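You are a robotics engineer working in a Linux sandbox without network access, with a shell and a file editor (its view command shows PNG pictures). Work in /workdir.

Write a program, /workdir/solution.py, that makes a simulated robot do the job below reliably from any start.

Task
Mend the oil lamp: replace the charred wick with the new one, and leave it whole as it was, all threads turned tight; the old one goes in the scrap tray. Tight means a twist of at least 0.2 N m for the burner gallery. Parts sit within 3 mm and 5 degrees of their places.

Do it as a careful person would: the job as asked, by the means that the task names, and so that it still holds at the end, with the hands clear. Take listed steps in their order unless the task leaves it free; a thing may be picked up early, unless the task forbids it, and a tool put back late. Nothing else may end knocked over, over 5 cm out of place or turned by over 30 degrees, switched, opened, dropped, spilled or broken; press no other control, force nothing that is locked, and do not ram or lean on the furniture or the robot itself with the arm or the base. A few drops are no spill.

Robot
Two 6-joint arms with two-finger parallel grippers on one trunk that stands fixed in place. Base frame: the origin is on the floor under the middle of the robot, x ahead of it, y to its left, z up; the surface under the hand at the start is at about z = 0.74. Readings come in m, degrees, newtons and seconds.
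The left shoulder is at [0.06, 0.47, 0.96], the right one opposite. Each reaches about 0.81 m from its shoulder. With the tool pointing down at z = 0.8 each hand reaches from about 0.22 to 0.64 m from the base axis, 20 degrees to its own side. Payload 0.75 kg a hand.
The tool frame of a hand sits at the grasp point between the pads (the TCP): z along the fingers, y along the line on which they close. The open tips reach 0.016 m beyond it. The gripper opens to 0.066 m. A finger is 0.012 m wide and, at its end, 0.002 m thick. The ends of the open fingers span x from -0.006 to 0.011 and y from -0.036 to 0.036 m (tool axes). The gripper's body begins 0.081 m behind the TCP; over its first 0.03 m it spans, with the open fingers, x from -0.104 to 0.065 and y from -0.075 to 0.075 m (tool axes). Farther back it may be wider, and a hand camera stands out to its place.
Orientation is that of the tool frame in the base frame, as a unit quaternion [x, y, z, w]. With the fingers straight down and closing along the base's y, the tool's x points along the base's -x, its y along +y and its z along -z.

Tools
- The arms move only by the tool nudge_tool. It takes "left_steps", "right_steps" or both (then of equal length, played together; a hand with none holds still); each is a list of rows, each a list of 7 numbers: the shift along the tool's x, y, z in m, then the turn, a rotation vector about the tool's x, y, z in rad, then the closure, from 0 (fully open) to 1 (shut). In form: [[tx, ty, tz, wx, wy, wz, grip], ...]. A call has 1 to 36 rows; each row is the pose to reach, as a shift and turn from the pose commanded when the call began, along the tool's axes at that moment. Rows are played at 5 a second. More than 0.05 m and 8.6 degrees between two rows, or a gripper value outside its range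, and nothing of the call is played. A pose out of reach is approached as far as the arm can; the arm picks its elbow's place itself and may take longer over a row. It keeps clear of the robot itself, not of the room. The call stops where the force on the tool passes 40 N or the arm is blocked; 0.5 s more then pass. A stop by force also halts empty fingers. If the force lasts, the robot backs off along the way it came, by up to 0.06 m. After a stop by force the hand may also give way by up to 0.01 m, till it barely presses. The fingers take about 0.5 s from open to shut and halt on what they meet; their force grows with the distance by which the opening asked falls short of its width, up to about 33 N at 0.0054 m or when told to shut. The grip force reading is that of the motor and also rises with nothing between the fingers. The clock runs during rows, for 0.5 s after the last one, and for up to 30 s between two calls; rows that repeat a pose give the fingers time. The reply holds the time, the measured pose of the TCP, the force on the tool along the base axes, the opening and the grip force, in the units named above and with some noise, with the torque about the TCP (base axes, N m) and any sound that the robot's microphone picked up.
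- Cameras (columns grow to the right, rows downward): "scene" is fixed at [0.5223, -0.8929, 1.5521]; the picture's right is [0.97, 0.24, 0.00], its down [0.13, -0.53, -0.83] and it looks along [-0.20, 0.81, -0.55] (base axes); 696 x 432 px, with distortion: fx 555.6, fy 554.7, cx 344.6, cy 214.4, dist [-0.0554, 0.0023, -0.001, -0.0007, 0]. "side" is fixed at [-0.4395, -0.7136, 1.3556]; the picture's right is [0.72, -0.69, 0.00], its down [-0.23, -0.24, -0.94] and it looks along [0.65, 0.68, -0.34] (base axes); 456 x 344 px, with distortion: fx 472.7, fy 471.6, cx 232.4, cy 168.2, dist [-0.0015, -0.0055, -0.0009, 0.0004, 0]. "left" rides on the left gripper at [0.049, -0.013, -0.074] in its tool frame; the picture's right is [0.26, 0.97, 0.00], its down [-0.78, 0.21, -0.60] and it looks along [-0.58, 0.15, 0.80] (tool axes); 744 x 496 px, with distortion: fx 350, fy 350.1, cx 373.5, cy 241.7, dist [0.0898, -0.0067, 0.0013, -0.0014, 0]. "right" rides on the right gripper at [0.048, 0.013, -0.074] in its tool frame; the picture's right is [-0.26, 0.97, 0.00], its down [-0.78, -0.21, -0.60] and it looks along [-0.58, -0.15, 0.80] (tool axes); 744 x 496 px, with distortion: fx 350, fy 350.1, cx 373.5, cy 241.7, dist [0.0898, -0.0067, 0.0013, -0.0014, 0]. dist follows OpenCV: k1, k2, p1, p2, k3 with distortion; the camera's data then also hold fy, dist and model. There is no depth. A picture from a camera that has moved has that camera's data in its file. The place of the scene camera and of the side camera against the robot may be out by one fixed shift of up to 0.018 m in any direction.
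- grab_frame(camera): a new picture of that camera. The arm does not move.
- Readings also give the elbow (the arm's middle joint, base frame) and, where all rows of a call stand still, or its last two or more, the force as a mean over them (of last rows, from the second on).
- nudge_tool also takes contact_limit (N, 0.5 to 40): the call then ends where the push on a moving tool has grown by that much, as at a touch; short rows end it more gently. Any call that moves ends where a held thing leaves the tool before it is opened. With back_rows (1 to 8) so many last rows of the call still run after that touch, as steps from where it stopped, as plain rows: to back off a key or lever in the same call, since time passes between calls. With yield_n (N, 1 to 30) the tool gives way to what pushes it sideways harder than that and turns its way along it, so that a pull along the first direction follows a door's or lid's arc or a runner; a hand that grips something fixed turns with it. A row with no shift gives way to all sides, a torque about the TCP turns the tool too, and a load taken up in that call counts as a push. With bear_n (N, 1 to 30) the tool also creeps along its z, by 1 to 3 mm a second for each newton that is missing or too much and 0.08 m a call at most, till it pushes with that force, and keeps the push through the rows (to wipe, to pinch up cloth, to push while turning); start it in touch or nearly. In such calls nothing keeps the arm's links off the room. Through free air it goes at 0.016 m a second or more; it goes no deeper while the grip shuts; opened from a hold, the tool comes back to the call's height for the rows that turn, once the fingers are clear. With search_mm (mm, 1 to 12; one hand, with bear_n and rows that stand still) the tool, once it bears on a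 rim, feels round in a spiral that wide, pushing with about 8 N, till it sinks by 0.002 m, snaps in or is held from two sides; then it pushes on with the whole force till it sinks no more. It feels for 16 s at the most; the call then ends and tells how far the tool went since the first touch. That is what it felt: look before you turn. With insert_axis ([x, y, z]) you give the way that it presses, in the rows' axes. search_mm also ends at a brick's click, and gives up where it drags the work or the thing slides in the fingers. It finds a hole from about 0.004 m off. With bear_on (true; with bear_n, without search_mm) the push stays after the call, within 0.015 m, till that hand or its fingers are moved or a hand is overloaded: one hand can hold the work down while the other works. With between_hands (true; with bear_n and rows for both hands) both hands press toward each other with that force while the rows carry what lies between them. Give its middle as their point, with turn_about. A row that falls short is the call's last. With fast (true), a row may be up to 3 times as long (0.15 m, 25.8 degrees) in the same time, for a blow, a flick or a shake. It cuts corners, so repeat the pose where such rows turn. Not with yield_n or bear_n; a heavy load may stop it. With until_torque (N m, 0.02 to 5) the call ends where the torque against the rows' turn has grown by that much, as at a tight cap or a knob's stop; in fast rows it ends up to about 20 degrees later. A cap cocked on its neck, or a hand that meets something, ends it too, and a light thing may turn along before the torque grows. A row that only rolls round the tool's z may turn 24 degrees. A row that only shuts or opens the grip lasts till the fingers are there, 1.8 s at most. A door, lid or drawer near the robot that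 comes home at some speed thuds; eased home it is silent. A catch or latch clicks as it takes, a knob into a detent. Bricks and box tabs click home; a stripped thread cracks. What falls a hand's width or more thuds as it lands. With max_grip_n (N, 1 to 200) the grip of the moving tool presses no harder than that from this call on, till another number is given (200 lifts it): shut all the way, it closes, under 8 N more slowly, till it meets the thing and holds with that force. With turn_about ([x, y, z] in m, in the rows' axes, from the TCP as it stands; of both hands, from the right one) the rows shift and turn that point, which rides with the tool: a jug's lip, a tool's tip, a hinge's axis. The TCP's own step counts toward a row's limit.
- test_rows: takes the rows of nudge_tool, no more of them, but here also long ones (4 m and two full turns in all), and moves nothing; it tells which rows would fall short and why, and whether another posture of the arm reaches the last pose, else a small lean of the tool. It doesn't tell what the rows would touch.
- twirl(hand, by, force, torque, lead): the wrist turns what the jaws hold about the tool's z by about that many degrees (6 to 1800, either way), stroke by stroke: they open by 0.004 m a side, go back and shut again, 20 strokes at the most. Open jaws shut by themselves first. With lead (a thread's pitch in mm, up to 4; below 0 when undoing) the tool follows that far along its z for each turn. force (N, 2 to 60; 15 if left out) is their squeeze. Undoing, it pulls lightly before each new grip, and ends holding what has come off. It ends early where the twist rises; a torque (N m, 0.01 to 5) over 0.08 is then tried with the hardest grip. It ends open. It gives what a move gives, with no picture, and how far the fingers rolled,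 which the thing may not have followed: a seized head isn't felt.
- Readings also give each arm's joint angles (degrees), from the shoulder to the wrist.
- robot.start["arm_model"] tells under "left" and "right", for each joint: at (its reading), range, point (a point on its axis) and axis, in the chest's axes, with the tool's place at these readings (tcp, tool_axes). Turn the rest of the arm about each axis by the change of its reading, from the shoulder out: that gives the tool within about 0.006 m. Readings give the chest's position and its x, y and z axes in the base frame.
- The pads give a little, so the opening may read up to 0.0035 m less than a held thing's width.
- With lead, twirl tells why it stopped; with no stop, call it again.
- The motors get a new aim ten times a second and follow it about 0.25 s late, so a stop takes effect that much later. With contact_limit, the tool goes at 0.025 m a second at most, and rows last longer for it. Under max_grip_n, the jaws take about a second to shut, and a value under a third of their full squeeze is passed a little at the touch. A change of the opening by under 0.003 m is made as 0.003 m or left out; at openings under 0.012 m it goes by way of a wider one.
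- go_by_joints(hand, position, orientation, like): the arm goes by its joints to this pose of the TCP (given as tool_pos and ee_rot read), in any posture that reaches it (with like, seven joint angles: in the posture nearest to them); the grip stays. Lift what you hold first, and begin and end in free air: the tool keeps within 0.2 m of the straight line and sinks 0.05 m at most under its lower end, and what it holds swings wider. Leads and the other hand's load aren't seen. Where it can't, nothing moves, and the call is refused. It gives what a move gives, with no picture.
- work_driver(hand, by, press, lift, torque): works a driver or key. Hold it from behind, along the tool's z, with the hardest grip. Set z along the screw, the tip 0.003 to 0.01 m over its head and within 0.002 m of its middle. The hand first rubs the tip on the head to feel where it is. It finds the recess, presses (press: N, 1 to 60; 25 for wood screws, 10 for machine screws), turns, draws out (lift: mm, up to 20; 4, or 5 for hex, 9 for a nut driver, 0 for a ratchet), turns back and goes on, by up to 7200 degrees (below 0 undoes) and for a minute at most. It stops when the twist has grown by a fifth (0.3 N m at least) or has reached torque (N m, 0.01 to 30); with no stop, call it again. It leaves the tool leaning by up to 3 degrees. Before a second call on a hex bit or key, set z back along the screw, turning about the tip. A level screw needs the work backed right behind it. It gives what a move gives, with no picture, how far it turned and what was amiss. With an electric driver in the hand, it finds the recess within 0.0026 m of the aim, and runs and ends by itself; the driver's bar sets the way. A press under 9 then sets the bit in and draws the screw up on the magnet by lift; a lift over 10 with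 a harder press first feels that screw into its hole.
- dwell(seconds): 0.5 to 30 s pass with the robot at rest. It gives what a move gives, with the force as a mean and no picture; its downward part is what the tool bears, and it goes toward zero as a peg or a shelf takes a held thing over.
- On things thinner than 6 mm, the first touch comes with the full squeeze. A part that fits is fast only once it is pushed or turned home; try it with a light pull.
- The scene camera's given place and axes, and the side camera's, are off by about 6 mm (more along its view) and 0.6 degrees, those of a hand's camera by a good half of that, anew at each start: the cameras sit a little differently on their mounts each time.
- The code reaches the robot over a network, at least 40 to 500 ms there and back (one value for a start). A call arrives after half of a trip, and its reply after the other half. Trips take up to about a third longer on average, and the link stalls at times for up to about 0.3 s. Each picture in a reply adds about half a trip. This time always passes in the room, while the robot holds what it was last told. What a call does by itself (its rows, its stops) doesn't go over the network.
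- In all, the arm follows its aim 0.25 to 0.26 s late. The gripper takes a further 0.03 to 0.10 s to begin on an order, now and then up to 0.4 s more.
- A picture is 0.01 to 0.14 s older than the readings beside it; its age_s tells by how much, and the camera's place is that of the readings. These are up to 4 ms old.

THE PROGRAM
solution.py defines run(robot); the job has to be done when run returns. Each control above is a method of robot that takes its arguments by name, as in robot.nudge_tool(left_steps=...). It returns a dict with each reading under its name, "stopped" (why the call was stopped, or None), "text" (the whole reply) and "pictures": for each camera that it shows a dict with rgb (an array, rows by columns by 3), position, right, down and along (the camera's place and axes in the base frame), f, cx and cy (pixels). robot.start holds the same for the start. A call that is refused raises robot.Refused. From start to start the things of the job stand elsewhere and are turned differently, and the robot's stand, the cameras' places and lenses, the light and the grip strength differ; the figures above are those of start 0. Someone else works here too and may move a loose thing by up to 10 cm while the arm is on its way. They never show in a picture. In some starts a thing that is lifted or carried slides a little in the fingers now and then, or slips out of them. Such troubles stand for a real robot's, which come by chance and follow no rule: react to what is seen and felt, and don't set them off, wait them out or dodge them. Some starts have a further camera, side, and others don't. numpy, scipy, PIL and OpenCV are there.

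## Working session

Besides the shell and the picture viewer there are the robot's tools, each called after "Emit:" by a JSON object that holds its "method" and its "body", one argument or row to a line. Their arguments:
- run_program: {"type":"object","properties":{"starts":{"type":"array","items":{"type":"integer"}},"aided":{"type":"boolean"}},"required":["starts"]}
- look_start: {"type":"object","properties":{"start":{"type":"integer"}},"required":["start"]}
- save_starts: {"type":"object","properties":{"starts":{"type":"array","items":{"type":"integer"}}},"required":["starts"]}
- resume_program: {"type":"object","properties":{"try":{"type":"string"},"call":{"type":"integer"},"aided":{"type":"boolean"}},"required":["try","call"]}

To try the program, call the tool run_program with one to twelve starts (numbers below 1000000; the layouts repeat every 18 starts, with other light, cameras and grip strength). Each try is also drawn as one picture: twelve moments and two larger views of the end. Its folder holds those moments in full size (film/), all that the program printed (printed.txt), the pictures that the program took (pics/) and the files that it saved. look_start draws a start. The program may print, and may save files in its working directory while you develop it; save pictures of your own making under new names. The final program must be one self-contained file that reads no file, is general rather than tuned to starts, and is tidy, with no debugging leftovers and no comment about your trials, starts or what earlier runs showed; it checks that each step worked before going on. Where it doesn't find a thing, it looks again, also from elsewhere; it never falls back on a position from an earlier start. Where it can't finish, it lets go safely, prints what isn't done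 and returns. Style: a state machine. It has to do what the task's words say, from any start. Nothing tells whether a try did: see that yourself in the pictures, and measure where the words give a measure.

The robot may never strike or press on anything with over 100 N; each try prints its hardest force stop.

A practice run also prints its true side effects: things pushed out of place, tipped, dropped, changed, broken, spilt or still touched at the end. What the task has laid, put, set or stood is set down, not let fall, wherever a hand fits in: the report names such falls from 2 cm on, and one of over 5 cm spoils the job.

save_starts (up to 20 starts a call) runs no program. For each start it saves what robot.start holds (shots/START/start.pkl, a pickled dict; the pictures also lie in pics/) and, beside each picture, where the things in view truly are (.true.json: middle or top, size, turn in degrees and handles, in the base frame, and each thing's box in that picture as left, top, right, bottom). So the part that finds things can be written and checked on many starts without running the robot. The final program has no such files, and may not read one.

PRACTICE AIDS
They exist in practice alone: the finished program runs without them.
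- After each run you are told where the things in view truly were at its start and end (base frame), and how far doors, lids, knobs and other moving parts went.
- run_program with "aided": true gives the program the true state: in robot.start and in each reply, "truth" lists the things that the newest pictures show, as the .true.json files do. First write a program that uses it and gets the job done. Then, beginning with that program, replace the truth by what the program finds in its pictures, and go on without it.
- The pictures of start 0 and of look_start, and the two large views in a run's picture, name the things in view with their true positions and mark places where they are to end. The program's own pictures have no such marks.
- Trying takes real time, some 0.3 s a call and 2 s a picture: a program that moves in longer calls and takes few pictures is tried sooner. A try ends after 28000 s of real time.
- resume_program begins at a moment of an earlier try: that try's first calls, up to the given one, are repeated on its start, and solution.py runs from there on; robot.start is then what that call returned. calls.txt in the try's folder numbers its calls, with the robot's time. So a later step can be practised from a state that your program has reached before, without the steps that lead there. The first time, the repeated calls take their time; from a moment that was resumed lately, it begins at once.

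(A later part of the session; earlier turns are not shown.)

```bash
cd /workdir; cat src/a_geom.py src/b_vision.py
```

```text
"""Mend the oil lamp: take it apart, swap the charred wick for the new one, put it together."""
from collections import Counter
from enum import Enum, auto
from functools import cached_property
from itertools import islice

import cv2
import numpy as np
from scipy.linalg import block_diag
from scipy.spatial import cKDTree
from scipy.spatial.transform import Rotation

MM = 0.001
DEG = np.pi / 180
UP = np.array([0.0, 0.0, 1.0])
TABLE_Z = 0.74
MAT_Z = TABLE_Z + 12 * MM
MAT_HALF = np.array([142.0, 322.0]) * MM      # the blue mat inside the board's wooden border
TRAY_SIZE = np.array([90.0, 110.0]) * MM
TRAY_FLOOR = 4 * MM
THREAD_LENGTH, PITCH = 4 * MM, 2 * MM         # of the burner gallery
FINGERTIP = np.array([3.07, 0, 16.4]) * MM    # the middle of the shut fingers' end in the tool frame
BACKDROP_HEIGHT = 0.26                        # of the leaflet, which leans away behind the board
STAND_CORNER = np.array([0.195, 0.845])       # the upper front edge of the robot's own stand: x, z


class Trouble(Exception):
    """A step did not work."""


# ---------------------------------------------------------------- geometry

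def rot(vector):
    return cv2.Rodrigues(np.asarray(vector, float))[0]


def rotvec(matrix):
    return Rotation.from_matrix(matrix).as_rotvec()


def unit(v):
    return v / (np.linalg.norm(v, axis=-1, keepdims=True) + 1e-12)


def lattice(*axes):
    return np.stack(np.meshgrid(*axes, indexing="ij"), -1).reshape(-1, len(axes))


def bearing(vector):
    return np.arctan2(vector[1], vector[0])


def ahead(heading):
    return np.array([np.cos(heading), np.sin(heading), 0.0])


def wrapped(angle):
    return (angle + np.pi) % (2 * np.pi) - np.pi


def apart(a, b):
    """The level distance between places."""
    return np.linalg.norm((a - b)[..., :2], axis=-1)


def tilted(heading, tilt):
    """The axes of a part that faces along heading, with its top tilted that way."""
    return rot(UP * heading) @ rot([0, tilt, 0])


class Pose:
    def __init__(self, p=(0, 0, 0), R=None):
        self.p = np.array(p, float)
        self.R = np.eye(3) if R is None else np.array(R, float)

    def __matmul__(self, other):
        return Pose(self.p + self.R @ other.p, self.R @ other.R)

    def inv(self):
        return Pose(-self.R.T @ self.p, self.R.T)

    def apply(self, points):
        return points @ self.R.T + self.p

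    def shifted(self, shift):
        return Pose(self.p + shift, self.R)

    def raised(self, height):
        return self.shifted(UP * height)

    def plus(self, step):
        """Shifted by step[:3] and turned about its own origin by step[3:]."""
        return Pose(self.p + step[:3], rot(step[3:]) @ self.R)

    def minus(self, other):
        return np.r_[self.p - other.p, rotvec(self.R @ other.R.T)]

    def turned_about(self, point, turn):
        R = rot(turn)
        return Pose(point + R @ (self.p - point), R @ self.R)

    @property
    def tilt(self):
        return np.arccos(np.clip(self.R[2, 2], -1, 1))

    @property
    def upright(self):
        return self.tilt < 5 * DEG

    @property
    def heading(self):
        return bearing(self.R[:, 1]) - np.pi / 2

    def facing(self, heading):
        """The pose of a turned part when it is spun about its own axis to face along heading."""
        tilt = np.arctan2(self.R[:, 2] @ ahead(heading), self.R[2, 2])
        return Pose(self.p, tilted(heading, 0.0 if self.upright else tilt))


def tool_down(heading, lean=0.0):
    """Tool axes with the camera looking along heading and the fingers leaning that way."""
    return tilted(heading, -lean) @ np.diag([-1.0, 1.0, -1.0])


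class Edges:
    """Points on visible edges, with the direction along the edge and the outward one."""

    def __init__(self, at, along, out):
        self.at, self.along, self.out = at, along, out

    def __len__(self):
        return len(self.at)

    def __getitem__(self, keep):
        return Edges(self.at[keep], self.along[keep], self.out[keep])

    @staticmethod
    def join(sets):
        return Edges(*(np.vstack([getattr(e, k) for e in sets]) for k in ("at", "along", "out")))

    def placed(self, pose):
        return Edges(pose.apply(self.at), self.along @ pose.R.T, self.out @ pose.R.T)


def line_edges(start, end, out, step):
    start, end = np.array(start, float), np.array(end, float)
    count = int(np.linalg.norm(end - start) / step)
    return Edges(np.linspace(start, end, count + 2)[1:-1], np.tile(unit(end - start), (count, 1)),
                 np.tile(np.array(out, float), (count, 1)))


def swept(flat, angles):
    """Points or directions given as (radius, height), turned round the z axis."""
    flat = np.broadcast_to(flat, (len(angles), 2))
    return np.c_[flat[:, 0] * np.cos(angles), flat[:, 0] * np.sin(angles), flat[:, 1]]


def circle_edges(radius, height, step):
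    angles = np.linspace(0, 2 * np.pi, int(2 * np.pi * radius / step), endpoint=False)
    return Edges(swept([radius, height], angles), swept([1, 0], angles + np.pi / 2), swept([1, 0], angles))


class Shape:
    """A turned part. Its profile lists (radius, height) in mm, anticlockwise round the material.

    Its edges in a picture are the outline of the sides listed and the rims, given like the profile;
    the low rims count only when it is seen from the side or from below."""
    CELL = 0.1 * MM

    def __init__(self, profile, rims, low_rims=(), sides=(), clear=False):
        self.profile, self.rims, self.sides = np.array(profile, float) * MM, np.array(rims, float) * MM, sides
        self.all_rims = np.array([*rims, *low_rims], float) * MM
        self.radius, self.height = self.profile.max(0)
        cells = np.round(self.profile / self.CELL).astype(np.int32) + [0, 10]
        cells[self.profile[:, 0] == 0, 0] = -10
        solid = np.zeros((cells[:, 1].max() + 10, cells[:, 0].max() + 10), np.uint8)
        self.solid = solid if clear else cv2.erode(cv2.fillPoly(solid, [cells], 1), np.ones((3, 3)))
        self.lying = min(np.arange(60, 120, 0.2) * DEG,
                         key=lambda tilt: self.foot_height(tilt) + self.height / 2 * np.cos(tilt))

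    def foot_height(self, tilt):
        """How far the middle of its foot is above its lowest point."""
        return np.max(self.profile @ [abs(np.sin(tilt)), -np.cos(tilt)])

    def resting(self, place, heading=0.0, tilt=0.0):
        """Its pose when it touches a level surface, so tilted, with its middle over this place."""
        return Pose(place + UP * self.foot_height(tilt) - ahead(heading) * np.sin(tilt) * self.height / 2,
                    tilted(heading, tilt))

    def hides(self, points, eye):
        """Which points the part hides from the eye, both given in the part's own frame."""
        ray, to_middle = unit(eye - points), UP * self.height / 2 - points
        middle = np.sum(to_middle * ray, 1)
        bound = np.hypot(self.radius, self.height / 2)
        near = np.sum(to_middle ** 2, 1) - middle ** 2 < bound ** 2
        points, ray, middle = points[near], ray[near], middle[near]
        first = np.maximum(middle - bound, 0.7 * MM)
        reach = first[:, None] + np.maximum(middle + bound - first, 0)[:, None] * np.linspace(0, 1, 80) ** 1.4
        way = points[:, None] + ray[:, None] * reach[..., None]
        row = np.clip(way[..., 2] / self.CELL + 10.5, 0, self.solid.shape[0] - 1).astype(int)
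        col = np.minimum(np.hypot(way[..., 0], way[..., 1]) / self.CELL + 0.5, self.solid.shape[1] - 1).astype(int)
        near[near] = self.solid[row, col].any(1)
        return near

    def edges(self, eye, step):
        rims = self.rims if eye[2] - self.height > 0.4 * apart(eye, 0) else self.all_rims
        found = [circle_edges(radius, height, step) for radius, height in rims]
        along = unit(np.roll(self.profile, -1, 0) - self.profile)
        normal = np.c_[along[:, 1], -along[:, 0]]
        for i in self.sides:
            start, end = self.profile[i], self.profile[i + 1]
            flat = start + along[i] * np.arange(step / 2, np.linalg.norm(end - start), step)[:, None]
            cosine = (flat[:, 0] + normal[i, 1] * (flat[:, 1] - eye[2]) / normal[i, 0]) / np.hypot(*eye[:2])
            flat, spread = flat[abs(cosine) < 1], np.arccos(cosine[abs(cosine) < 1])
            for angles in (bearing(eye) + spread, bearing(eye) - spread):
                found.append(Edges(swept(flat, angles), swept(along[i], angles), swept(normal[i], angles)))
            if i - 1 in self.sides and along[i] @ normal[i - 1] < 0:
                rim = circle_edges(*start, step)
                before, after = (rim.out * n[0] + UP * n[1] for n in (normal[i - 1], normal[i]))
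                facing = [np.sum(n * (eye - rim.at), 1) > 0 for n in (before, after)]
                found.append(Edges(rim.at, rim.along, before + after)[facing[0] != facing[1]])
        edges = Edges.join(found)
        return edges[~self.hides(edges.at, eye)]


LAMP = Shape([(0, 3.4), (54.6, 3.4), (54.6, 4.2), (36, 18), (44, 23), (54.7, 39.4), (55.8, 41.7), (56.3, 44.3),
              (56.2, 47), (55.4, 49.5), (50.8, 59.3), (49.6, 61.2), (47.9, 62.6), (45.8, 63.6), (23, 70.2),
              (22, 92), (10.6, 92), (10.6, 128), (0, 128)], rims=[(54.6, 3.4)], sides=range(1, 14))
CENTRE_TUBE = Shape([(9.5, 0), (10.6, 0), (10.6, 36), (9.5, 36)], rims=[(9.5, 36), (10.6, 36)])
WICK = Shape([(11.6, 0), (20, 0), (20, 3), (14.3, 3), (14.3, 40), (11.6, 40)],
             rims=[(14.3, 40), (11.6, 40), (20, 3)], low_rims=[(20, 0), (11.6, 0)], sides=[3])
TUBE = Shape([(15.3, 0), (21, 0), (21, 2), (17, 2), (17, 31), (15.3, 31)],
             rims=[(17, 31), (15.3, 31), (21, 2), (15.3, 0)], low_rims=[(21, 0)], sides=[3])
SPREADER = Shape([(0, 0), (7.3, 0), (8.5, 14), (10.5, 14), (10.5, 30.5), (16, 30.5), (16, 32.5), (0, 32.5)],
                 rims=[(16, 32.5), (16, 30.5), (7.3, 0)], low_rims=[(10.5, 14)], sides=[1, 3])
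GALLERY = Shape([(22.5, 0), (28.5, 0), (28.5, 30), (26.5, 30), (26.5, 17), (18.5, 17), (18.5, 13), (22.5, 13)],
                rims=[(18.5, 17), (18.5, 13), (26.5, 17)], low_rims=[(28.5, 0), (22.5, 0)])
CHIMNEY = Shape([(0, 0), (25, 0), (25.4, 12), (27.6, 24), (28.7, 34), (29, 42), (28.6, 49), (27.2, 56), (21.2, 80),
                 (19.5, 89), (18.5, 102), (18, 140), (0, 140)],
                rims=[(18, 140), (16.1, 140)], low_rims=[(25, 0)], sides=range(1, 11), clear=True)


def mat_edges(step):
    """Where the wooden border meets the mat, in the mat's frame; outward is away from the wood."""
    corners = np.c_[MAT_HALF * [[-1, -1], [1, -1], [1, 1], [-1, 1]], np.zeros(4)]
    return Edges.join([line_edges(a, b, np.cross(UP, unit(b - a)), step)
                       for a, b in zip(corners, np.roll(corners, -1, 0))])


def finger_corners(gap, side, length):
    """A finger's outline in the tool frame: up the far edge, across the tip, back along the near edge."""
    far, near = (FINGERTIP + [x * MM, side * gap / 2, 0] for x in (-4.87, 4.87))
    outer = near + [0, side * 2.45 * MM, 0]
    return np.array([far + length * np.array([-0.357, side * 0.098, -1]), far, near, outer,
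                     outer + length * np.array([0.207, side * 0.415, -1])])


def finger_edges(gap, length):
    sets = []
    for side in (-1, 1):
        c = finger_corners(gap, side, length)
        sets += [line_edges(c[0], c[1], (-1, -side, 0), 1.5 * MM), line_edges(c[1], c[2], (0, -side, 0.3), 0.7 * MM),
                 line_edges(c[3], c[4], (1, 0, 0), 1.5 * MM)]
    return Edges.join(sets)


def box_points(*spans):
    return lattice(*(np.linspace(a, b, int(abs(b - a) / step) + 2) for (a, b), step in zip(spans, (20, 20, 60)))) * MM


GRIPPER_BODY = np.vstack([box_points((-30, 30), (-75, 75), (-81, -111)),        # the fingers' rail
                          box_points((45, 72), (-30, 30), (-64, -95)),          # the camera
                          box_points((-110, -55), (-28, 28), (-100, -145)),     # the bracket opposite
                          box_points((-40, 39), (-39, 40), (-140, -240))])      # the wrist


def gripper_hull(gap):
    """Points on the outside of the fingers and of the rest of the gripper, in the tool frame."""
    fingers = [np.linspace(c[i], c[j], 7) for c in (finger_corners(gap, side, 70 * MM) for side in (-1, 1))
               for i, j in ((1, 0), (3, 4))]
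    carriages = lattice([-25, 0, 25], gap / 2 / MM + np.array([0, 17, 35]), [-52]) * MM
    return np.vstack(fingers + [carriages, carriages * [1, -1, 1], GRIPPER_BODY])

# ---------------------------------------------------------------- pictures

def sample(image, uv):
    flat = uv.reshape(-1, 2).astype(np.float32)
    padded = np.resize(flat, (len(flat) // 1024 + 1, 1024, 2))
    values = cv2.remap(image, padded, None, cv2.INTER_LINEAR, borderMode=cv2.BORDER_REPLICATE)
    return values.reshape((-1,) + image.shape[2:])[:len(flat)].reshape(uv.shape[:-1] + image.shape[2:])


def distinct(uv, cell):
    """The numbers of some of these pixels, one for each cell of the picture that has any."""
    return np.unique(np.floor(uv / cell) @ [1, 1e4], return_index=True)[1]


def warmth(rgb):
    """High on brass and wood, below zero on the blue mat."""
    return (rgb[..., 0] - rgb[..., 2]) / (rgb.sum(-1) + 30)


def redness(rgb):
    return (rgb[..., 0] - 2 * rgb[..., 1] + rgb[..., 2]) / (rgb.sum(-1) + 30)


def like_brass(rgb):
    return (warmth(rgb) > 0.13) & (redness(rgb) < 0.33 * warmth(rgb))


def like_mat(rgb):
    return (warmth(rgb) < -0.035) & (rgb.sum(-1) > 130) & (rgb.sum(-1) < 420)


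def like_tray(rgb):
    return (redness(rgb) > 0.09) & (redness(rgb) > 0.6 * warmth(rgb))


def brassy(colours):
    return np.mean(like_brass(colours)) > 0.2


def sooty(colours):
    return np.percentile(colours.min(1), 85) < 85


def pale(colours):
    return not sooty(colours)


def grey(colours):
    return np.median(warmth(colours)) < 0.06


def glassy(colours):
    """As green as the mat but less blue: the chimney, seen from its side."""
    return np.mean((redness(colours) < -0.008) & (abs(warmth(colours) + 0.012) < 0.04) & (colours.min(1) > 80)) > 0.4


def white_balance(rgb):
    """The gain of each colour that makes the picture's palest parts a neutral light grey."""
    pixels = rgb.reshape(-1, 3).astype(np.float32)
    return 200 / np.median(pixels[pixels.min(1) >= np.percentile(pixels.min(1), 88)], 0)


def edge_field(rgb, blur=0):
    """Each pixel's edge as a vector at twice its angle, of length near 1 for any clear edge."""
    soft = np.sqrt(rgb + 5)
    soft = cv2.GaussianBlur(soft, (0, 0), blur) if blur else soft
    gx, gy = cv2.Sobel(soft, cv2.CV_32F, 1, 0) / 8, cv2.Sobel(soft, cv2.CV_32F, 0, 1) / 8
    size = np.sqrt((gx * gx + gy * gy).sum(2))
    knee = 0.15 / (1 + blur)
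    return np.stack([(gx * gx - gy * gy).sum(2), 2 * (gx * gy).sum(2)], -1) / (size * (size + knee) + 1e-6)[..., None]


def stated_pose(data):
    axes = np.array([data["right"], data["down"], data["along"]]).T
    return Pose(data["position"], Rotation.from_matrix(axes).as_matrix())


class Picture:
< truncated lines 362-385 >
...self.focal + self.centre

    def rays(self, uv):
        K = np.array([[self.focal[0], 0, self.centre[0]], [0, self.focal[1], self.centre[1]], [0, 0, 1]])
        xy = cv2.undistortPoints(np.array(uv, float).reshape(-1, 1, 2), K, self.dist).reshape(-1, 2)
        return np.c_[xy, np.ones(len(xy))] @ self.pose.R.T

    def on_level(self, uv, z):
        rays = self.rays(uv)
        return self.pose.p + rays * ((z - self.pose.p[2]) / np.minimum(rays[:, 2], -1e-3))[:, None]

    def inside(self, uv):
        return np.all((uv > 3) & (uv < self.size - 4), -1)

    def mask_fingers(self, mount, gap):
        self.gap = gap
        mask = np.zeros(self.fingers.shape, np.uint8)
        for side in (-1, 1):
            corners = finger_corners(gap, side, 68 * MM)
            rim = np.vstack([np.linspace(a, b, 12) for a, b in zip(corners, np.roll(corners, -1, 0))])
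            cv2.fillConvexPoly(mask, cv2.convexHull(self.project(rim, mount).astype(np.int32)), 1)
        self.fingers = cv2.dilate(mask, np.ones((9, 9))).astype(np.float32)

    def shows(self, points):
        """Which points lie in the picture and are not behind a finger."""
        uv = self.project(points)
        between = abs((points - self.tool.p) @ self.tool.R[:, 1]) < self.gap / 2 - 0.3 * MM
        return self.inside(uv) & (between | (sample(self.fingers, uv) < 0.5))

    def overlooks(self, points):
        """Which points it shows steeply enough from above to find a part there."""
        return self.shows(points) & (apart(points, self.pose.p) < 1.15 * (self.pose.p[2] - points[..., 2]))

    def top_view(self, z, cell):
        """The picture laid onto a level of the work area: the cells' places, colours, and which are in view."""
        x, y = np.arange(0.1, 0.7, cell), np.arange(-0.45, 0.65, cell)
        places = lattice(x, y, [z]).reshape(len(x), len(y), 3)
        uv = self.project(places)
        return places, sample(self.rgb, uv), self.inside(uv) & (sample(self.fingers, uv) < 0.5)

    def frame(self, edges, camera=None):
        """The edges' pixels and outward normals."""
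        uv = self.project(edges.at, camera)
        along = self.project(edges.at + 1e-4 * edges.along, camera) - uv
        normal = unit(np.c_[along[:, 1], -along[:, 0]])
        outward = np.sum(normal * (self.project(edges.at + 1e-4 * edges.out, camera) - uv), 1)
        return uv, np.where(outward[:, None] < 0, -normal, normal)

    def snap(self, uv, normal, spread, kind):
        """How far along each normal the likeliest edge of this kind lies, and whether there is one."""
        reach = np.ceil(1.5 * spread + 0.5) + 2
        steps = np.arange(-reach, reach + 0.1, 0.5)
        colours = sample(self.rgb, uv[:, None] + normal[:, None] * steps[:, None])
        inner, outer, steps = colours[:, :-8], colours[:, 8:], steps[4:-4]
        slope = np.linalg.norm(colours[:, 5:-3] - colours[:, 3:-5], axis=2)
        fit = np.clip(slope / (1.2 if kind == "any" else 2.5) - 1, 0, 1)
        if kind == "warm":
            fit *= np.clip((warmth(inner) - warmth(outer)) / 0.12 - 0.5, 0, 1) * ~like_tray(inner)
        elif kind == "dark":
            fit *= (inner.mean(2) < 75) & (outer.mean(2) > inner.mean(2) + 6)
        peak = np.zeros(slope.shape, bool)
        peak[:, 1:-1] = (slope[:, 1:-1] >= slope[:, :-2]) & (slope[:, 1:-1] > slope[:, 2:])
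        score = fit * peak * np.sqrt(slope) * np.exp(-0.5 * (steps / spread) ** 2)
        rows, best = np.arange(len(uv)), np.clip(score.argmax(1), 1, len(steps) - 2)
        a, b, c = slope[rows, best - 1], slope[rows, best], slope[rows, best + 1]
        offset = steps[best] + np.clip(0.25 * (a - c) / np.minimum(a - 2 * b + c, -1e-6), -0.5, 0.5)
        return offset, score[rows, best] > 0.3

    def support(self, uv, normal, blur=0, smear=0):
        """From 1 where the picture has an edge across the normal to -1 where it has one along it.

        The picture may be blurred before its edges are taken, and they may be smeared afterwards."""
        if (blur, smear) not in self.fields:
            field = edge_field(self.rgb, blur)
            if smear:
                field = cv2.GaussianBlur(field * (1 - self.fingers[..., None]), (0, 0), smear)
                field[[0, -1]] = field[:, [0, -1]] = 0
            self.fields[blur, smear] = field
        field = sample(self.fields[blur, smear], uv)
        return field[..., 0] * (normal[..., 0] ** 2 - normal[..., 1] ** 2) + field[..., 1] * 2 * normal.prod(-1)

    @cached_property
    def warm_edges(self):
        """All pixels where brass or wood borders on the mat, with their normals."""
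        smooth = cv2.GaussianBlur(warmth(self.rgb), (0, 0), 0.8)
        gx, gy = cv2.Sobel(smooth, cv2.CV_32F, 1, 0), cv2.Sobel(smooth, cv2.CV_32F, 0, 1)
        v, u = np.nonzero(cv2.Canny((gx * 1250).astype(np.int16), (gy * 1250).astype(np.int16), 150, 300,
                                    L2gradient=True) * (self.fingers == 0))
        uv, normal = np.c_[u, v].astype(float), -unit(np.c_[gx[v, u], gy[v, u]])
        inner, outer = sample(self.rgb, uv - 1.5 * normal), sample(self.rgb, uv + 4 * normal)
        keep = (like_mat(outer) & (warmth(inner) > warmth(outer) + 0.13) & (warmth(inner) > 0.06)
                & (redness(inner) < 0.33 * warmth(inner)))
        return uv[keep], normal[keep]


def pose_jacobian(picture, points, normal, pivot, camera=None):
    """Pixels along the normals per shift of the points and per turn about the pivot."""
    uv = picture.project(points, camera)
    shift = np.stack([np.sum((picture.project(points + d, camera) - uv) * normal, 1) for d in np.eye(3) * 1e-5], 1)
    return np.c_[shift, np.cross(points - pivot, shift)] / 1e-5


def robust_step(jacobian, offset, weight, state, prior_info, scale):
    """One reweighted Gauss-Newton step on a state with a zero-mean prior; gives the step and the information."""
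    step = np.zeros(len(state))
    for _ in range(3):
        w = weight / (1 + ((offset - jacobian @ step) / scale) ** 2)
        info = jacobian.T @ (jacobian * w[:, None]) + prior_info
        step = np.linalg.solve(info, jacobian.T @ (w * offset) - prior_info @ state)
    return step, info


def fit_mount(picture, mount, gap):
    """The camera's true place on the hand, from the outline of the fingers."""
    edges = finger_edges(gap, 12 * MM)
    uv, normal = picture.frame(edges, mount)
    grid = np.arange(-12, 12.1, 0.75) * MM
    shifts = lattice(grid, grid, grid)
    moved = picture.project(edges.at[::2] - shifts[:, None], mount)
    light = np.log(picture.rgb.mean(2) + 10)
    contrast = sample(light, moved + 3 * normal[::2]) - sample(light, moved - 3 * normal[::2])
    state = np.r_[shifts[np.clip(contrast, -0.4, 0.4).sum(1).argmax()], np.zeros(3)]
    prior = np.diag(np.repeat([5 * MM, 0.3 * DEG], 3) ** -2.0)
    edges = finger_edges(gap, 30 * MM)
    for spread in (5, 3, 2, 1, 1):
        camera = mount.plus(state)
        uv, normal = picture.frame(edges, camera)
        offset, found = picture.snap(uv, normal, spread, "dark")
        jacobian = -pose_jacobian(picture, edges.at, normal, camera.p, camera)
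        state += robust_step(jacobian, offset, found * 1.0, state, prior, 0.4 * spread)[0]
    return mount.plus(state), np.mean(found & (abs(offset) < 0.8))


def match_site(picture, mat, lamp, hidden, spread, rough):
    """Match the edges of the mat and the lamp to those of the picture, at most about spread pixels away.

    Gives, for each match: the pixels that it moves for a change of the camera's pose (6 numbers), the mat's
    (x, y, turn) and the lamp's (x, y); the pixels that it is off; its weight; and whether it is the mat's."""
    eye = picture.pose.p - lamp.p
    outline = LAMP.edges(eye, 1.5 * MM)
    beside = outline.at + 1.5 * MM * unit(outline.out) - eye
    against_mat = ~LAMP.hides(eye - beside * eye[2] / np.minimum(beside[:, 2:], -MM), eye)
    outline = outline[against_mat & (apart(outline.at, 0) > 42 * MM)].placed(lamp)
    border = mat_edges(4 * MM).placed(mat)
    edges = Edges.join([outline, border[~LAMP.hides(border.at - lamp.p, eye)]])
    keep = picture.shows(edges.at) & ~hidden(edges.at, picture.pose.p)
    edges, is_mat = edges[keep], (np.arange(len(edges)) >= len(outline))[keep]
    uv, normal = picture.frame(edges)
    moves = pose_jacobian(picture, edges.at, normal, picture.pose.p)
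    of_mat = np.c_[moves[:, :2], np.cross(edges.at - mat.p, moves[:, :3])[:, 2]]
    jacobian = np.c_[-moves, of_mat * is_mat[:, None], moves[:, :2] * ~is_mat[:, None]]
    if rough and len(uv) and len(picture.warm_edges[0]):
        seen, seen_normal = picture.warm_edges
        stretch = 3 * spread + 10
        distance, k = cKDTree(np.c_[uv, stretch * normal]).query(np.c_[seen, stretch * seen_normal])
        weight = 0.5 / spread ** 2 / (1 + (distance / (spread + 3)) ** 2) ** 2
        return jacobian[k], np.sum((seen - uv[k]) * normal[k], 1), weight, is_mat[k]
    offset, found = picture.snap(uv, normal, spread, "warm")
    return jacobian, offset, found * np.where(is_mat, 1.0, 0.5), is_mat


def visible_edges(picture, shape, pose, hidden, step):
    edges = shape.edges(pose.inv().apply(picture.pose.p), step).placed(pose)
    return edges[picture.shows(edges.at) & ~hidden(edges.at, picture.pose.p)]


def fit_part(picture, shape, guess, slack, tilt, hidden):
    """Fit a part's pose to its edges; slack (along the base axes) and tilt tell how far off the guess may be.

    Gives the pose and the share of its edge points that the picture bears out."""
    top = Pose(UP * shape.rims[0, 1])
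    start, state, into_base = guess @ top, np.zeros(6), block_diag(np.eye(3), guess.R)
    spreads = np.r_[slack, tilt, tilt, 1e-4]
    pixel = np.linalg.norm(start.p - picture.pose.p) / picture.focal[0]
    units = np.repeat([pixel, 2 * pixel / shape.height], 3)

    def pose_at(state):
        return start.plus(into_base @ state) @ top.inv()

    def scan(state, reach, blur):
        """The best state on a grid round this one; with no turn in the grid, by the part's upper end alone."""
        edges, centre = visible_edges(picture, shape, pose_at(state), hidden, 7 * pixel), start.p + state[:3]
        edges = edges if reach[3] else edges[(centre - edges.at) @ guess.R[:, 2] < 45 * MM]
        if len(edges) < 12:
            return state
        counts = np.minimum(np.round(reach / (units * (1 + blur))), 12)
        steps = lattice(*(np.arange(-n, n + 1) / max(n, 1) for n in counts)) * reach
        moved = edges.at + steps[:, None, :3] + np.cross(steps[:, None, 3:] @ guess.R.T, edges.at - centre)
        score = picture.support(picture.project(moved), picture.frame(edges)[1], blur).mean(1)
        return state + steps[np.argmax(score - 0.006 * np.sum(((state + steps) / spreads) ** 2, 1))]

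    shifts, turns = 2.5 * spreads * [1, 1, 1, 0, 0, 0], 2.5 * spreads * [0, 0, 0, 1, 1, 0]
    state = scan(scan(state, shifts, 1.2), np.minimum(shifts, 3 * units), 0)
    state = scan(state, turns, 0.6)
    for spread in (3, 2, 1.5, 1, 1):
        edges = visible_edges(picture, shape, pose_at(state), hidden, 3 * pixel)
        if len(edges) < 20:
            return guess, 0.0
        uv, normal = picture.frame(edges)
        offset, found = picture.snap(uv, normal, spread, "any")
        jacobian = pose_jacobian(picture, edges.at, normal, start.p + state[:3]) @ into_base
        state = state + robust_step(jacobian, offset, found * 1.0, state, np.diag(spreads ** -2.0), 0.4 * spread)[0]
    agree = found & (abs(offset) < 0.9) & (picture.support(uv + normal * offset[:, None], normal) > 0.25)
    return pose_at(state), float(agree[distinct(uv, 3.5)].mean())


def likely_poses(picture, shape, places, reach, tilts):
    """Poses of a part that rests, so tilted, within reach of these places; first those that best suit the edges."""
    cell, options = 1.5 * MM + shape.height / 25, []
    grid = np.linspace(-reach, reach, int(2 * reach / cell) + 2)
    shifts = lattice(grid, grid, [0])
    for place in places:
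        for tilt in tilts:
            for heading in np.linspace(0, 2 * np.pi, 1 + int(24 * abs(np.sin(tilt)) ** 0.5), endpoint=False):
                pose = shape.resting(place, heading, tilt)
                edges = shape.edges(pose.inv().apply(picture.pose.p), cell).placed(pose)
                edges = edges[distinct(picture.project(edges.at), 1.8 * cell / MM)]
                left = (edges.at - pose.p) @ np.cross(pose.R[:, 2], pose.p - picture.pose.p) > 0
                support = picture.support(picture.project(edges.at + shifts[:, None]), picture.frame(edges)[1],
                                          smear=0.5 * cell / MM)
                score = np.minimum(support @ left, support @ ~left) / np.sqrt(len(edges) + 1)
                options.append((score.max(), pose.shifted(shifts[score.argmax()])))
    return [pose for _, pose in sorted(options, key=lambda option: -option[0])]


def correlate(image, kernel):
    return cv2.filter2D(image.astype(np.float32), -1, kernel.astype(np.float32), borderType=cv2.BORDER_CONSTANT)


def find_mat(pictures):
    """Roughly where the mat lies: the place of its outline that holds most of its colour and least of the table's."""
    cell, blue, white = 4 * MM, False, False
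    for picture in pictures:
        places, colours, seen = picture.top_view(MAT_Z, cell)
        blue, white = blue | seen & like_mat(colours), white | seen & (colours.min(-1) > 150)
    score = correlate(blue - 0.5 * white, np.ones(np.round(2 * MAT_HALF / cell).astype(int))) * cell ** 2
    return Pose(places[score > score.max() - 1e-4].mean(0)) if score.max() > 0.02 else None


def on_mat(mat, places, margin=0.0):
    return np.all(abs(mat.inv().apply(places)[..., :2]) < MAT_HALF - margin, -1)


def find_lamp(picture, mat):
    """Roughly where the lamp stands: a brass disc of its size on the mat."""
    cell = 3 * MM
    places, colours, seen = picture.top_view(MAT_Z + 45 * MM, cell)
    side = np.arange(-29, 30) * cell
    radius = np.hypot(side, side[:, None])
    disc, ring = radius < 48 * MM, (radius > 66 * MM) & (radius < 85 * MM)
    brass = correlate(seen & like_brass(colours), disc / disc.sum())
    score = (brass + 0.6 * correlate(seen & like_mat(colours), ring / ring.sum())) * (brass > 0.5) * on_mat(mat, places)
    return Pose(places.reshape(-1, 3)[score.argmax()] - UP * 45 * MM) if score.max() > 0.85 else None


def find_tray(picture):
    """The middle of the red tray, if enough of it is in view to tell."""
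    places, colours, seen = picture.top_view(MAT_Z + 14 * MM, 2 * MM)
    red = cv2.morphologyEx((seen & like_tray(colours)).astype(np.uint8), cv2.MORPH_OPEN, np.ones((3, 3)))
    for outline in sorted(cv2.findContours(red, cv2.RETR_EXTERNAL, cv2.CHAIN_APPROX_NONE)[0], key=len)[::-1]:
        (col, row), sides, _ = cv2.minAreaRect(outline)
        if np.all(abs(np.sort(sides) * 2 * MM - TRAY_SIZE) < 13 * MM):
            return Pose(places[int(round(row)), int(round(col))] - UP * 14 * MM)
    return None
```

```bash
cd /workdir; cat src/c_arm.py
```

```text
# ---------------------------------------------------------------- arms

class Chain:
    """An arm's kinematics as its motors see it; angles in radians."""
    MASSES = np.array([0, 0, 0.7, 0.35, 0.3, 0.65])     # kg, lumped at the joints

    def __init__(self, start, name):
        model, chest = start["arm_model"][name], np.array(start["chest position"])
        self.used = [i for i, axis in enumerate(model["axis"]) if np.linalg.norm(axis) > 0.5]
        self.rest = np.radians(model["at"])[self.used]
        self.limits = np.radians(model["range"])[self.used]
        self.axes = unit(np.array(model["axis"])[self.used])
        self.points = np.array(model["point"])[self.used] + chest
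        self.tool = Pose(model["tcp"] + chest, Rotation.from_matrix(np.array(model["tool_axes"]).T).as_matrix())
        self.shoulder = self.points[1]

    def links(self, q):
        """The tool's pose, and the axis and the place of each joint."""
        link, axes, points = Pose(), [], []
        for axis, point, angle in zip(self.axes, self.points, q - self.rest):
            axes.append(link.R @ axis)
            points.append(link.apply(point))
            turn = rot(axis * angle)
            link = link @ Pose(point - turn @ point, turn)
        return link @ self.tool, np.array(axes), np.array(points)

    def forward(self, q):
        """The tool's pose and the Jacobian at the TCP."""
        tool, axes, points = self.links(q)
        return tool, np.c_[np.cross(axes, tool.p - points), axes].T

    def weight(self, q):
        """The torque that the arm's own weight puts on each joint."""
        _, axes, points = self.links(q)
        return np.array([np.cross(self.MASSES[j:] @ (points[j:] - points[j]), -9.81 * UP) @ axes[j] for j in range(6)])

    def inverse(self, pose, q):
        """The joint angles next to q that give the pose, or None."""
        scale = np.repeat([1.0, 0.2], 3)
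        for _ in range(30):
            tool, jacobian = self.forward(q)
            error, jacobian = pose.minus(tool) * scale, jacobian * scale[:, None]
            if np.linalg.norm(error) < 2e-6:
                return q
            step = jacobian.T @ np.linalg.solve(jacobian @ jacobian.T + 2e-6 * np.eye(6), error)
            q = np.clip(q + step * min(1, 0.3 / abs(step).max()), *self.limits.T)
        return None


class Hand:
    """One arm with its gripper and camera. Its poses are the true ones, not those that the motors read.

    The error of the reading (joint zeros, the place of the arm's base, the camera's mount) is learnt from
    the pictures, and the joints' friction from every free move."""
    ERROR_SPREAD = np.r_[np.array([0.7, 0.7, 0.7, 2.5, 3, 3.5]) * DEG, np.array([3, 3, 15]) * MM,
                         np.array([0.6, 0.6, 0.3]) * DEG, [0.4 * MM] * 3, [0.2 * DEG] * 3]
    ERROR_DRIFT = np.r_[[0.01 * DEG] * 6, [0.05 * MM] * 3, [0.005 * DEG] * 3, np.zeros(6)]
    LOCAL_SPREAD = np.repeat([0.3 * MM, 0.05 * DEG], 3)              # what that leaves unexplained at any one pose
    STIFFNESS = np.array([45.0, 265.0, 227.0, 78.0, 37.0, 10.4])     # N m per rad
    FRICTION = np.array([0.1, 0.5, 0.3, 0.05, 0.16, 0.05]) * DEG     # lag of a joint behind its command
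    LOAD_FRICTION = np.array([0, 0.09, 0.02, 0, 0, 0]) * DEG         # more of it for each N m of weight
    SAG = np.array([0, 0.17, 0.13, 0, 0.2, 0]) * DEG                 # for each N m of weight
    SHOWN_FRICTION = np.array([0.2, 0.8, 0.8, 0.1, 0.1, 0.04])       # N m
    OPENING = 66 * MM

    def __init__(self, robot, name):
        self.robot, self.name = robot, name
        self.chain = Chain(robot.start, name)
        self.q = self.chain.rest.copy()
        self.reply = robot.start
        self.closure = 0.0
        self.error, self.local = np.zeros(18), np.zeros(6)
        self.lag_middle, self.lag_half = np.zeros(6), self.FRICTION.copy()
        self.command = self.q_command = None
        self.resync()
        data = robot.start["pictures"][name]
        self.gain = white_balance(data["rgb"])
        self.stated_mount = self.chain.tool.inv() @ stated_pose(data)
        self.mount, self.mount_quality = fit_mount(Picture(data, self.gain), self.stated_mount, self.gap)

    # ----- where the hand truly is

    def base(self, error):
        return Pose(error[6:9]).shifted(self.chain.shoulder) @ Pose(R=rot(error[9:12])) @ Pose(-self.chain.shoulder)

    def tool_at(self, q, error, local):
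        return (self.base(error) @ self.chain.forward(q + error[:6])[0]).plus(local)

    def camera_jacobian(self, q):
        """How the camera's pose changes with the arm's 18 errors and the 6 local ones."""
        poses = [self.tool_at(q, e[:18], e[18:]) @ self.mount.plus(e[12:18])
                 for e in np.r_[self.error, self.local] + 1e-6 * np.eye(25, 24)]
        return np.stack([pose.minus(poses[-1]) for pose in poses[:-1]], 1) / 1e-6

    @property
    def pose(self):
        return self.tool_at(self.q, self.error, self.local)

    @property
    def gap(self):
        return self.reply[self.name + "_finger_gap"]

    @property
    def wrench(self):
        force = self.reply.get(self.name + "_mean force", self.reply[self.name + "_ft_force"])
        return np.r_[force, self.reply[self.name + "_ft_torque"]]

    @property
    def roll(self):
        """How far the wrist is turned from its middle, anticlockwise seen from above."""
        return self.q[5] * self.roll_sense

    @property
    def roll_sense(self):
        return np.sign(self.chain.forward(self.q)[1][5, 5])

    def azimuth(self, place):
        return bearing(place - self.chain.shoulder)

    def joints_for(self, pose, near=None):
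        near = self.q if near is None else near
        q = self.chain.inverse(self.base(self.error).inv() @ pose.plus(-self.local), near + self.error[:6])
        return None if q is None else q - self.error[:6]

    def joints_along(self, poses, q):
        """The joint angles that lead on from q through the poses, or None if the arm cannot follow them."""
        way = [q]
        for pose in poses:
            way.append(self.joints_for(pose, way[-1]))
            if way[-1] is None or abs(way[-1] - way[-2]).max() > 40 * DEG:
                return None
        return way

    def reaches(self, pose, bend=22 * DEG):
        """Whether the pose can be held with the elbow still bent by that much and no joint at its end."""
        q = self.joints_for(pose, self.chain.rest)
        return (q is not None and q[2] > bend and abs(q[3]) < 80 * DEG and q[4] > 15 * DEG
                and np.all((q > self.chain.limits[:, 0] + 4 * DEG) & (q < self.chain.limits[:, 1] - 4 * DEG)))

    def read(self, reply):
        """Take the joint angles from a reply, sharpened by its finer reading of the TCP's place."""
        self.reply = reply
        q = np.radians(reply[self.name + "_joint angles"])[self.chain.used]
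        tool, jacobian = self.chain.forward(q)
        J = jacobian[:3]
        self.q = q + J.T @ np.linalg.solve(J @ J.T + 0.01 * np.eye(3), reply[self.name + "_tool_pos"] - tool.p)

    def snapshot(self):
        data = self.robot.grab_frame(camera=self.name)["pictures"][self.name]
        q = self.chain.inverse(stated_pose(data) @ self.stated_mount.inv(), self.q)
        self.q = self.q if q is None else q
        picture = Picture(data, self.gain)
        if self.mount_quality < 0.8 and self.closure == 0:
            self.mount, self.mount_quality = max((self.mount, self.mount_quality),
                                                 fit_mount(picture, self.stated_mount, self.gap), key=lambda f: f[1])
        picture.q = self.q
        picture.mask_fingers(self.mount.plus(self.error[12:18]), self.gap)
        self.place(picture)
        return picture

    def place(self, picture):
        picture.tool = self.tool_at(picture.q, self.error, self.local)
        picture.pose = picture.tool @ self.mount.plus(self.error[12:18])

    # ----- motion

    def play(self, commands, **options):
        """Send commanded joint angles, one set a row; tells whether all were played."""
        while commands:
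            batch, commands = commands[:36], commands[36:]
            poses = [self.chain.forward(q)[0] for q in batch]
            steps = [self.command.inv() @ pose for pose in poses]
            rows = [[*map(float, step.p), *map(float, rotvec(step.R)), float(self.closure)] for step in steps]
            self.read(self.robot.nudge_tool(**{self.name + "_steps": rows}, **options))
            self.command, self.q_command = poses[-1], batch[-1]
            if self.reply["stopped"]:
                self.resync()
                return False
        return True

    def resync(self):
        """At rest, and after a stop, the robot commands what bears the arm and the twist that it reads."""
        self.q_command = self.q - self.SAG * self.chain.weight(self.q)
        self.q_command[5] -= self.wrench[5] * self.roll_sense / self.STIFFNESS[5]
        self.command = self.chain.forward(self.q_command)[0]

    def friction(self, q):
        """The middle and the half width of the band by which each joint lags behind its command."""
        weight = self.chain.weight(q)
        return self.lag_middle - self.SAG * weight, self.lag_half + self.LOAD_FRICTION * abs(weight)

    def follow(self, poses, push=0.0, hold=3, learn=True):
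        """Go through the poses, a row each, leading every joint by its friction; push is a force to bear down with."""
        targets = self.joints_along(poses, self.q)
        if targets is None:
            raise Trouble("a pose is out of the %s arm's reach" % self.name)
        moving = abs(np.array(targets) - self.q).max(0) > 0.02 * DEG
        middle, half = self.friction(self.q)
        side = np.clip((self.q_command - self.q - middle) / half, -1, 1) * moving
        commands, run = [self.q_command], np.zeros(6)
        for before, q in zip(targets, targets[1:]):
            step = (q - before) * moving
            run = np.where(run * step < 0, step, run + step)
            side = np.clip(side + step / (0.04 * DEG), -1, 1)
            middle, half = self.friction(q)
            torque = -push * self.chain.forward(q)[1][2]
            lead = middle + half * np.clip(side + 4 * torque / self.SHOWN_FRICTION, -1, 1) + torque / self.STIFFNESS
            commands += self.between(commands[-1], q + lead)
        if not self.play(commands[1:] + commands[-1:] * hold):
            raise Trouble("the %s arm was stopped: %s" % (self.name, self.reply["stopped"]))
        if learn and not push:
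            miss = np.clip(targets[-1] - self.q, -0.8 * DEG, 0.8 * DEG) * (abs(run) > 0.1 * DEG)
            self.lag_middle = self.lag_middle + 0.2 * miss
            self.lag_half = np.clip(self.lag_half + 0.07 * miss * np.sign(run), 0.3 * self.FRICTION, 2 * self.FRICTION)

    def between(self, start, end):
        """The commands that lead from start to end without too long a row."""
        step = self.chain.forward(end)[0].minus(self.chain.forward(start)[0])
        count = int(max(np.linalg.norm(step[:3]) / 0.044, np.linalg.norm(step[3:]) / (8.2 * DEG))) + 1
        return list(np.linspace(start, end, count + 1)[1:])

    def move(self, *goals, speed=0.12, **options):
        """Go straight from goal to goal, starting and ending each leg gently."""
        poses, start = [], self.pose
        for goal in goals:
            step = goal.minus(start)
            rows = max(np.linalg.norm(step[:3]) / (0.2 * speed), np.linalg.norm(step[3:]) / (7 * DEG))
            shares = np.linspace(0, 1, int(1.15 * rows) + 2)[1:]
            poses += [start.plus(step * (s - 0.08 * np.sin(2 * np.pi * s))) for s in shares]
            start = goal
        self.follow(poses, **options)

    def settle(self, goal, point=(0, 0, 0), within=0.4 * MM, tries=6):
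        """Correct small misses until a point that rides with the tool is where it should be.

        What is right already is left alone, since every joint that moves comes to rest a little at random."""
        axes = rot(UP * self.azimuth(goal.p))
        for _ in range(tries):
            pose = self.pose
            place, turn = pose.apply(np.array(point)), goal.minus(pose)[3:]
            miss = (goal.apply(np.array(point)) - place) @ axes
            wrong = abs(miss) > [within, within, 1.5 * MM]
            askew = np.linalg.norm(turn[:2]) > 0.6 * DEG
            if not wrong.any() and not askew:
                return
            wrong[[0, 2]] = wrong[0] or wrong[2]
            self.follow([pose.turned_about(place, turn * askew).shifted(axes @ (miss * wrong))])

    def lower(self, goal, stride):
        """Go down to the goal in short strides; tells whether something held the hand up."""
        start, learnt, usual = self.pose, (self.lag_middle, self.lag_half), 3 * MM
        step = goal.minus(start)
        for share in np.linspace(0, 1, int(abs(step[2]) / stride) + 2)[1:]:
            aim = start.plus(step * share)
            self.move(aim, speed=0.025, learn=stride > 5 * MM)
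            lag = self.pose.p[2] - aim.p[2]
            if lag > usual + 7 * MM or self.wrench[2] > (4 if lag > usual + 3 * MM else 6.5):
                self.lag_middle, self.lag_half = learnt
                return True
            usual = np.clip(lag, 0, usual)
        return False

    def relax(self):
        """Stop pressing on whatever the hand touches."""
        self.follow([self.pose], hold=1, learn=False)

    def twist(self, angle, **options):
        """Turn the last joint alone, anticlockwise seen from above; tells whether it went all the way."""
        end = self.q_command + np.eye(6)[5] * angle * self.roll_sense
        return self.play(list(np.linspace(self.q_command, end, int(abs(angle) / (8.2 * DEG)) + 2)[1:]), **options)

    def shut(self):
        self.closure = 1.0
        self.play([self.q_command] * 6)

    def open(self, gap=OPENING):
        self.closure = float(np.clip(1 - gap / self.OPENING, 0, 1))
        self.play([self.q_command] * 3)
```

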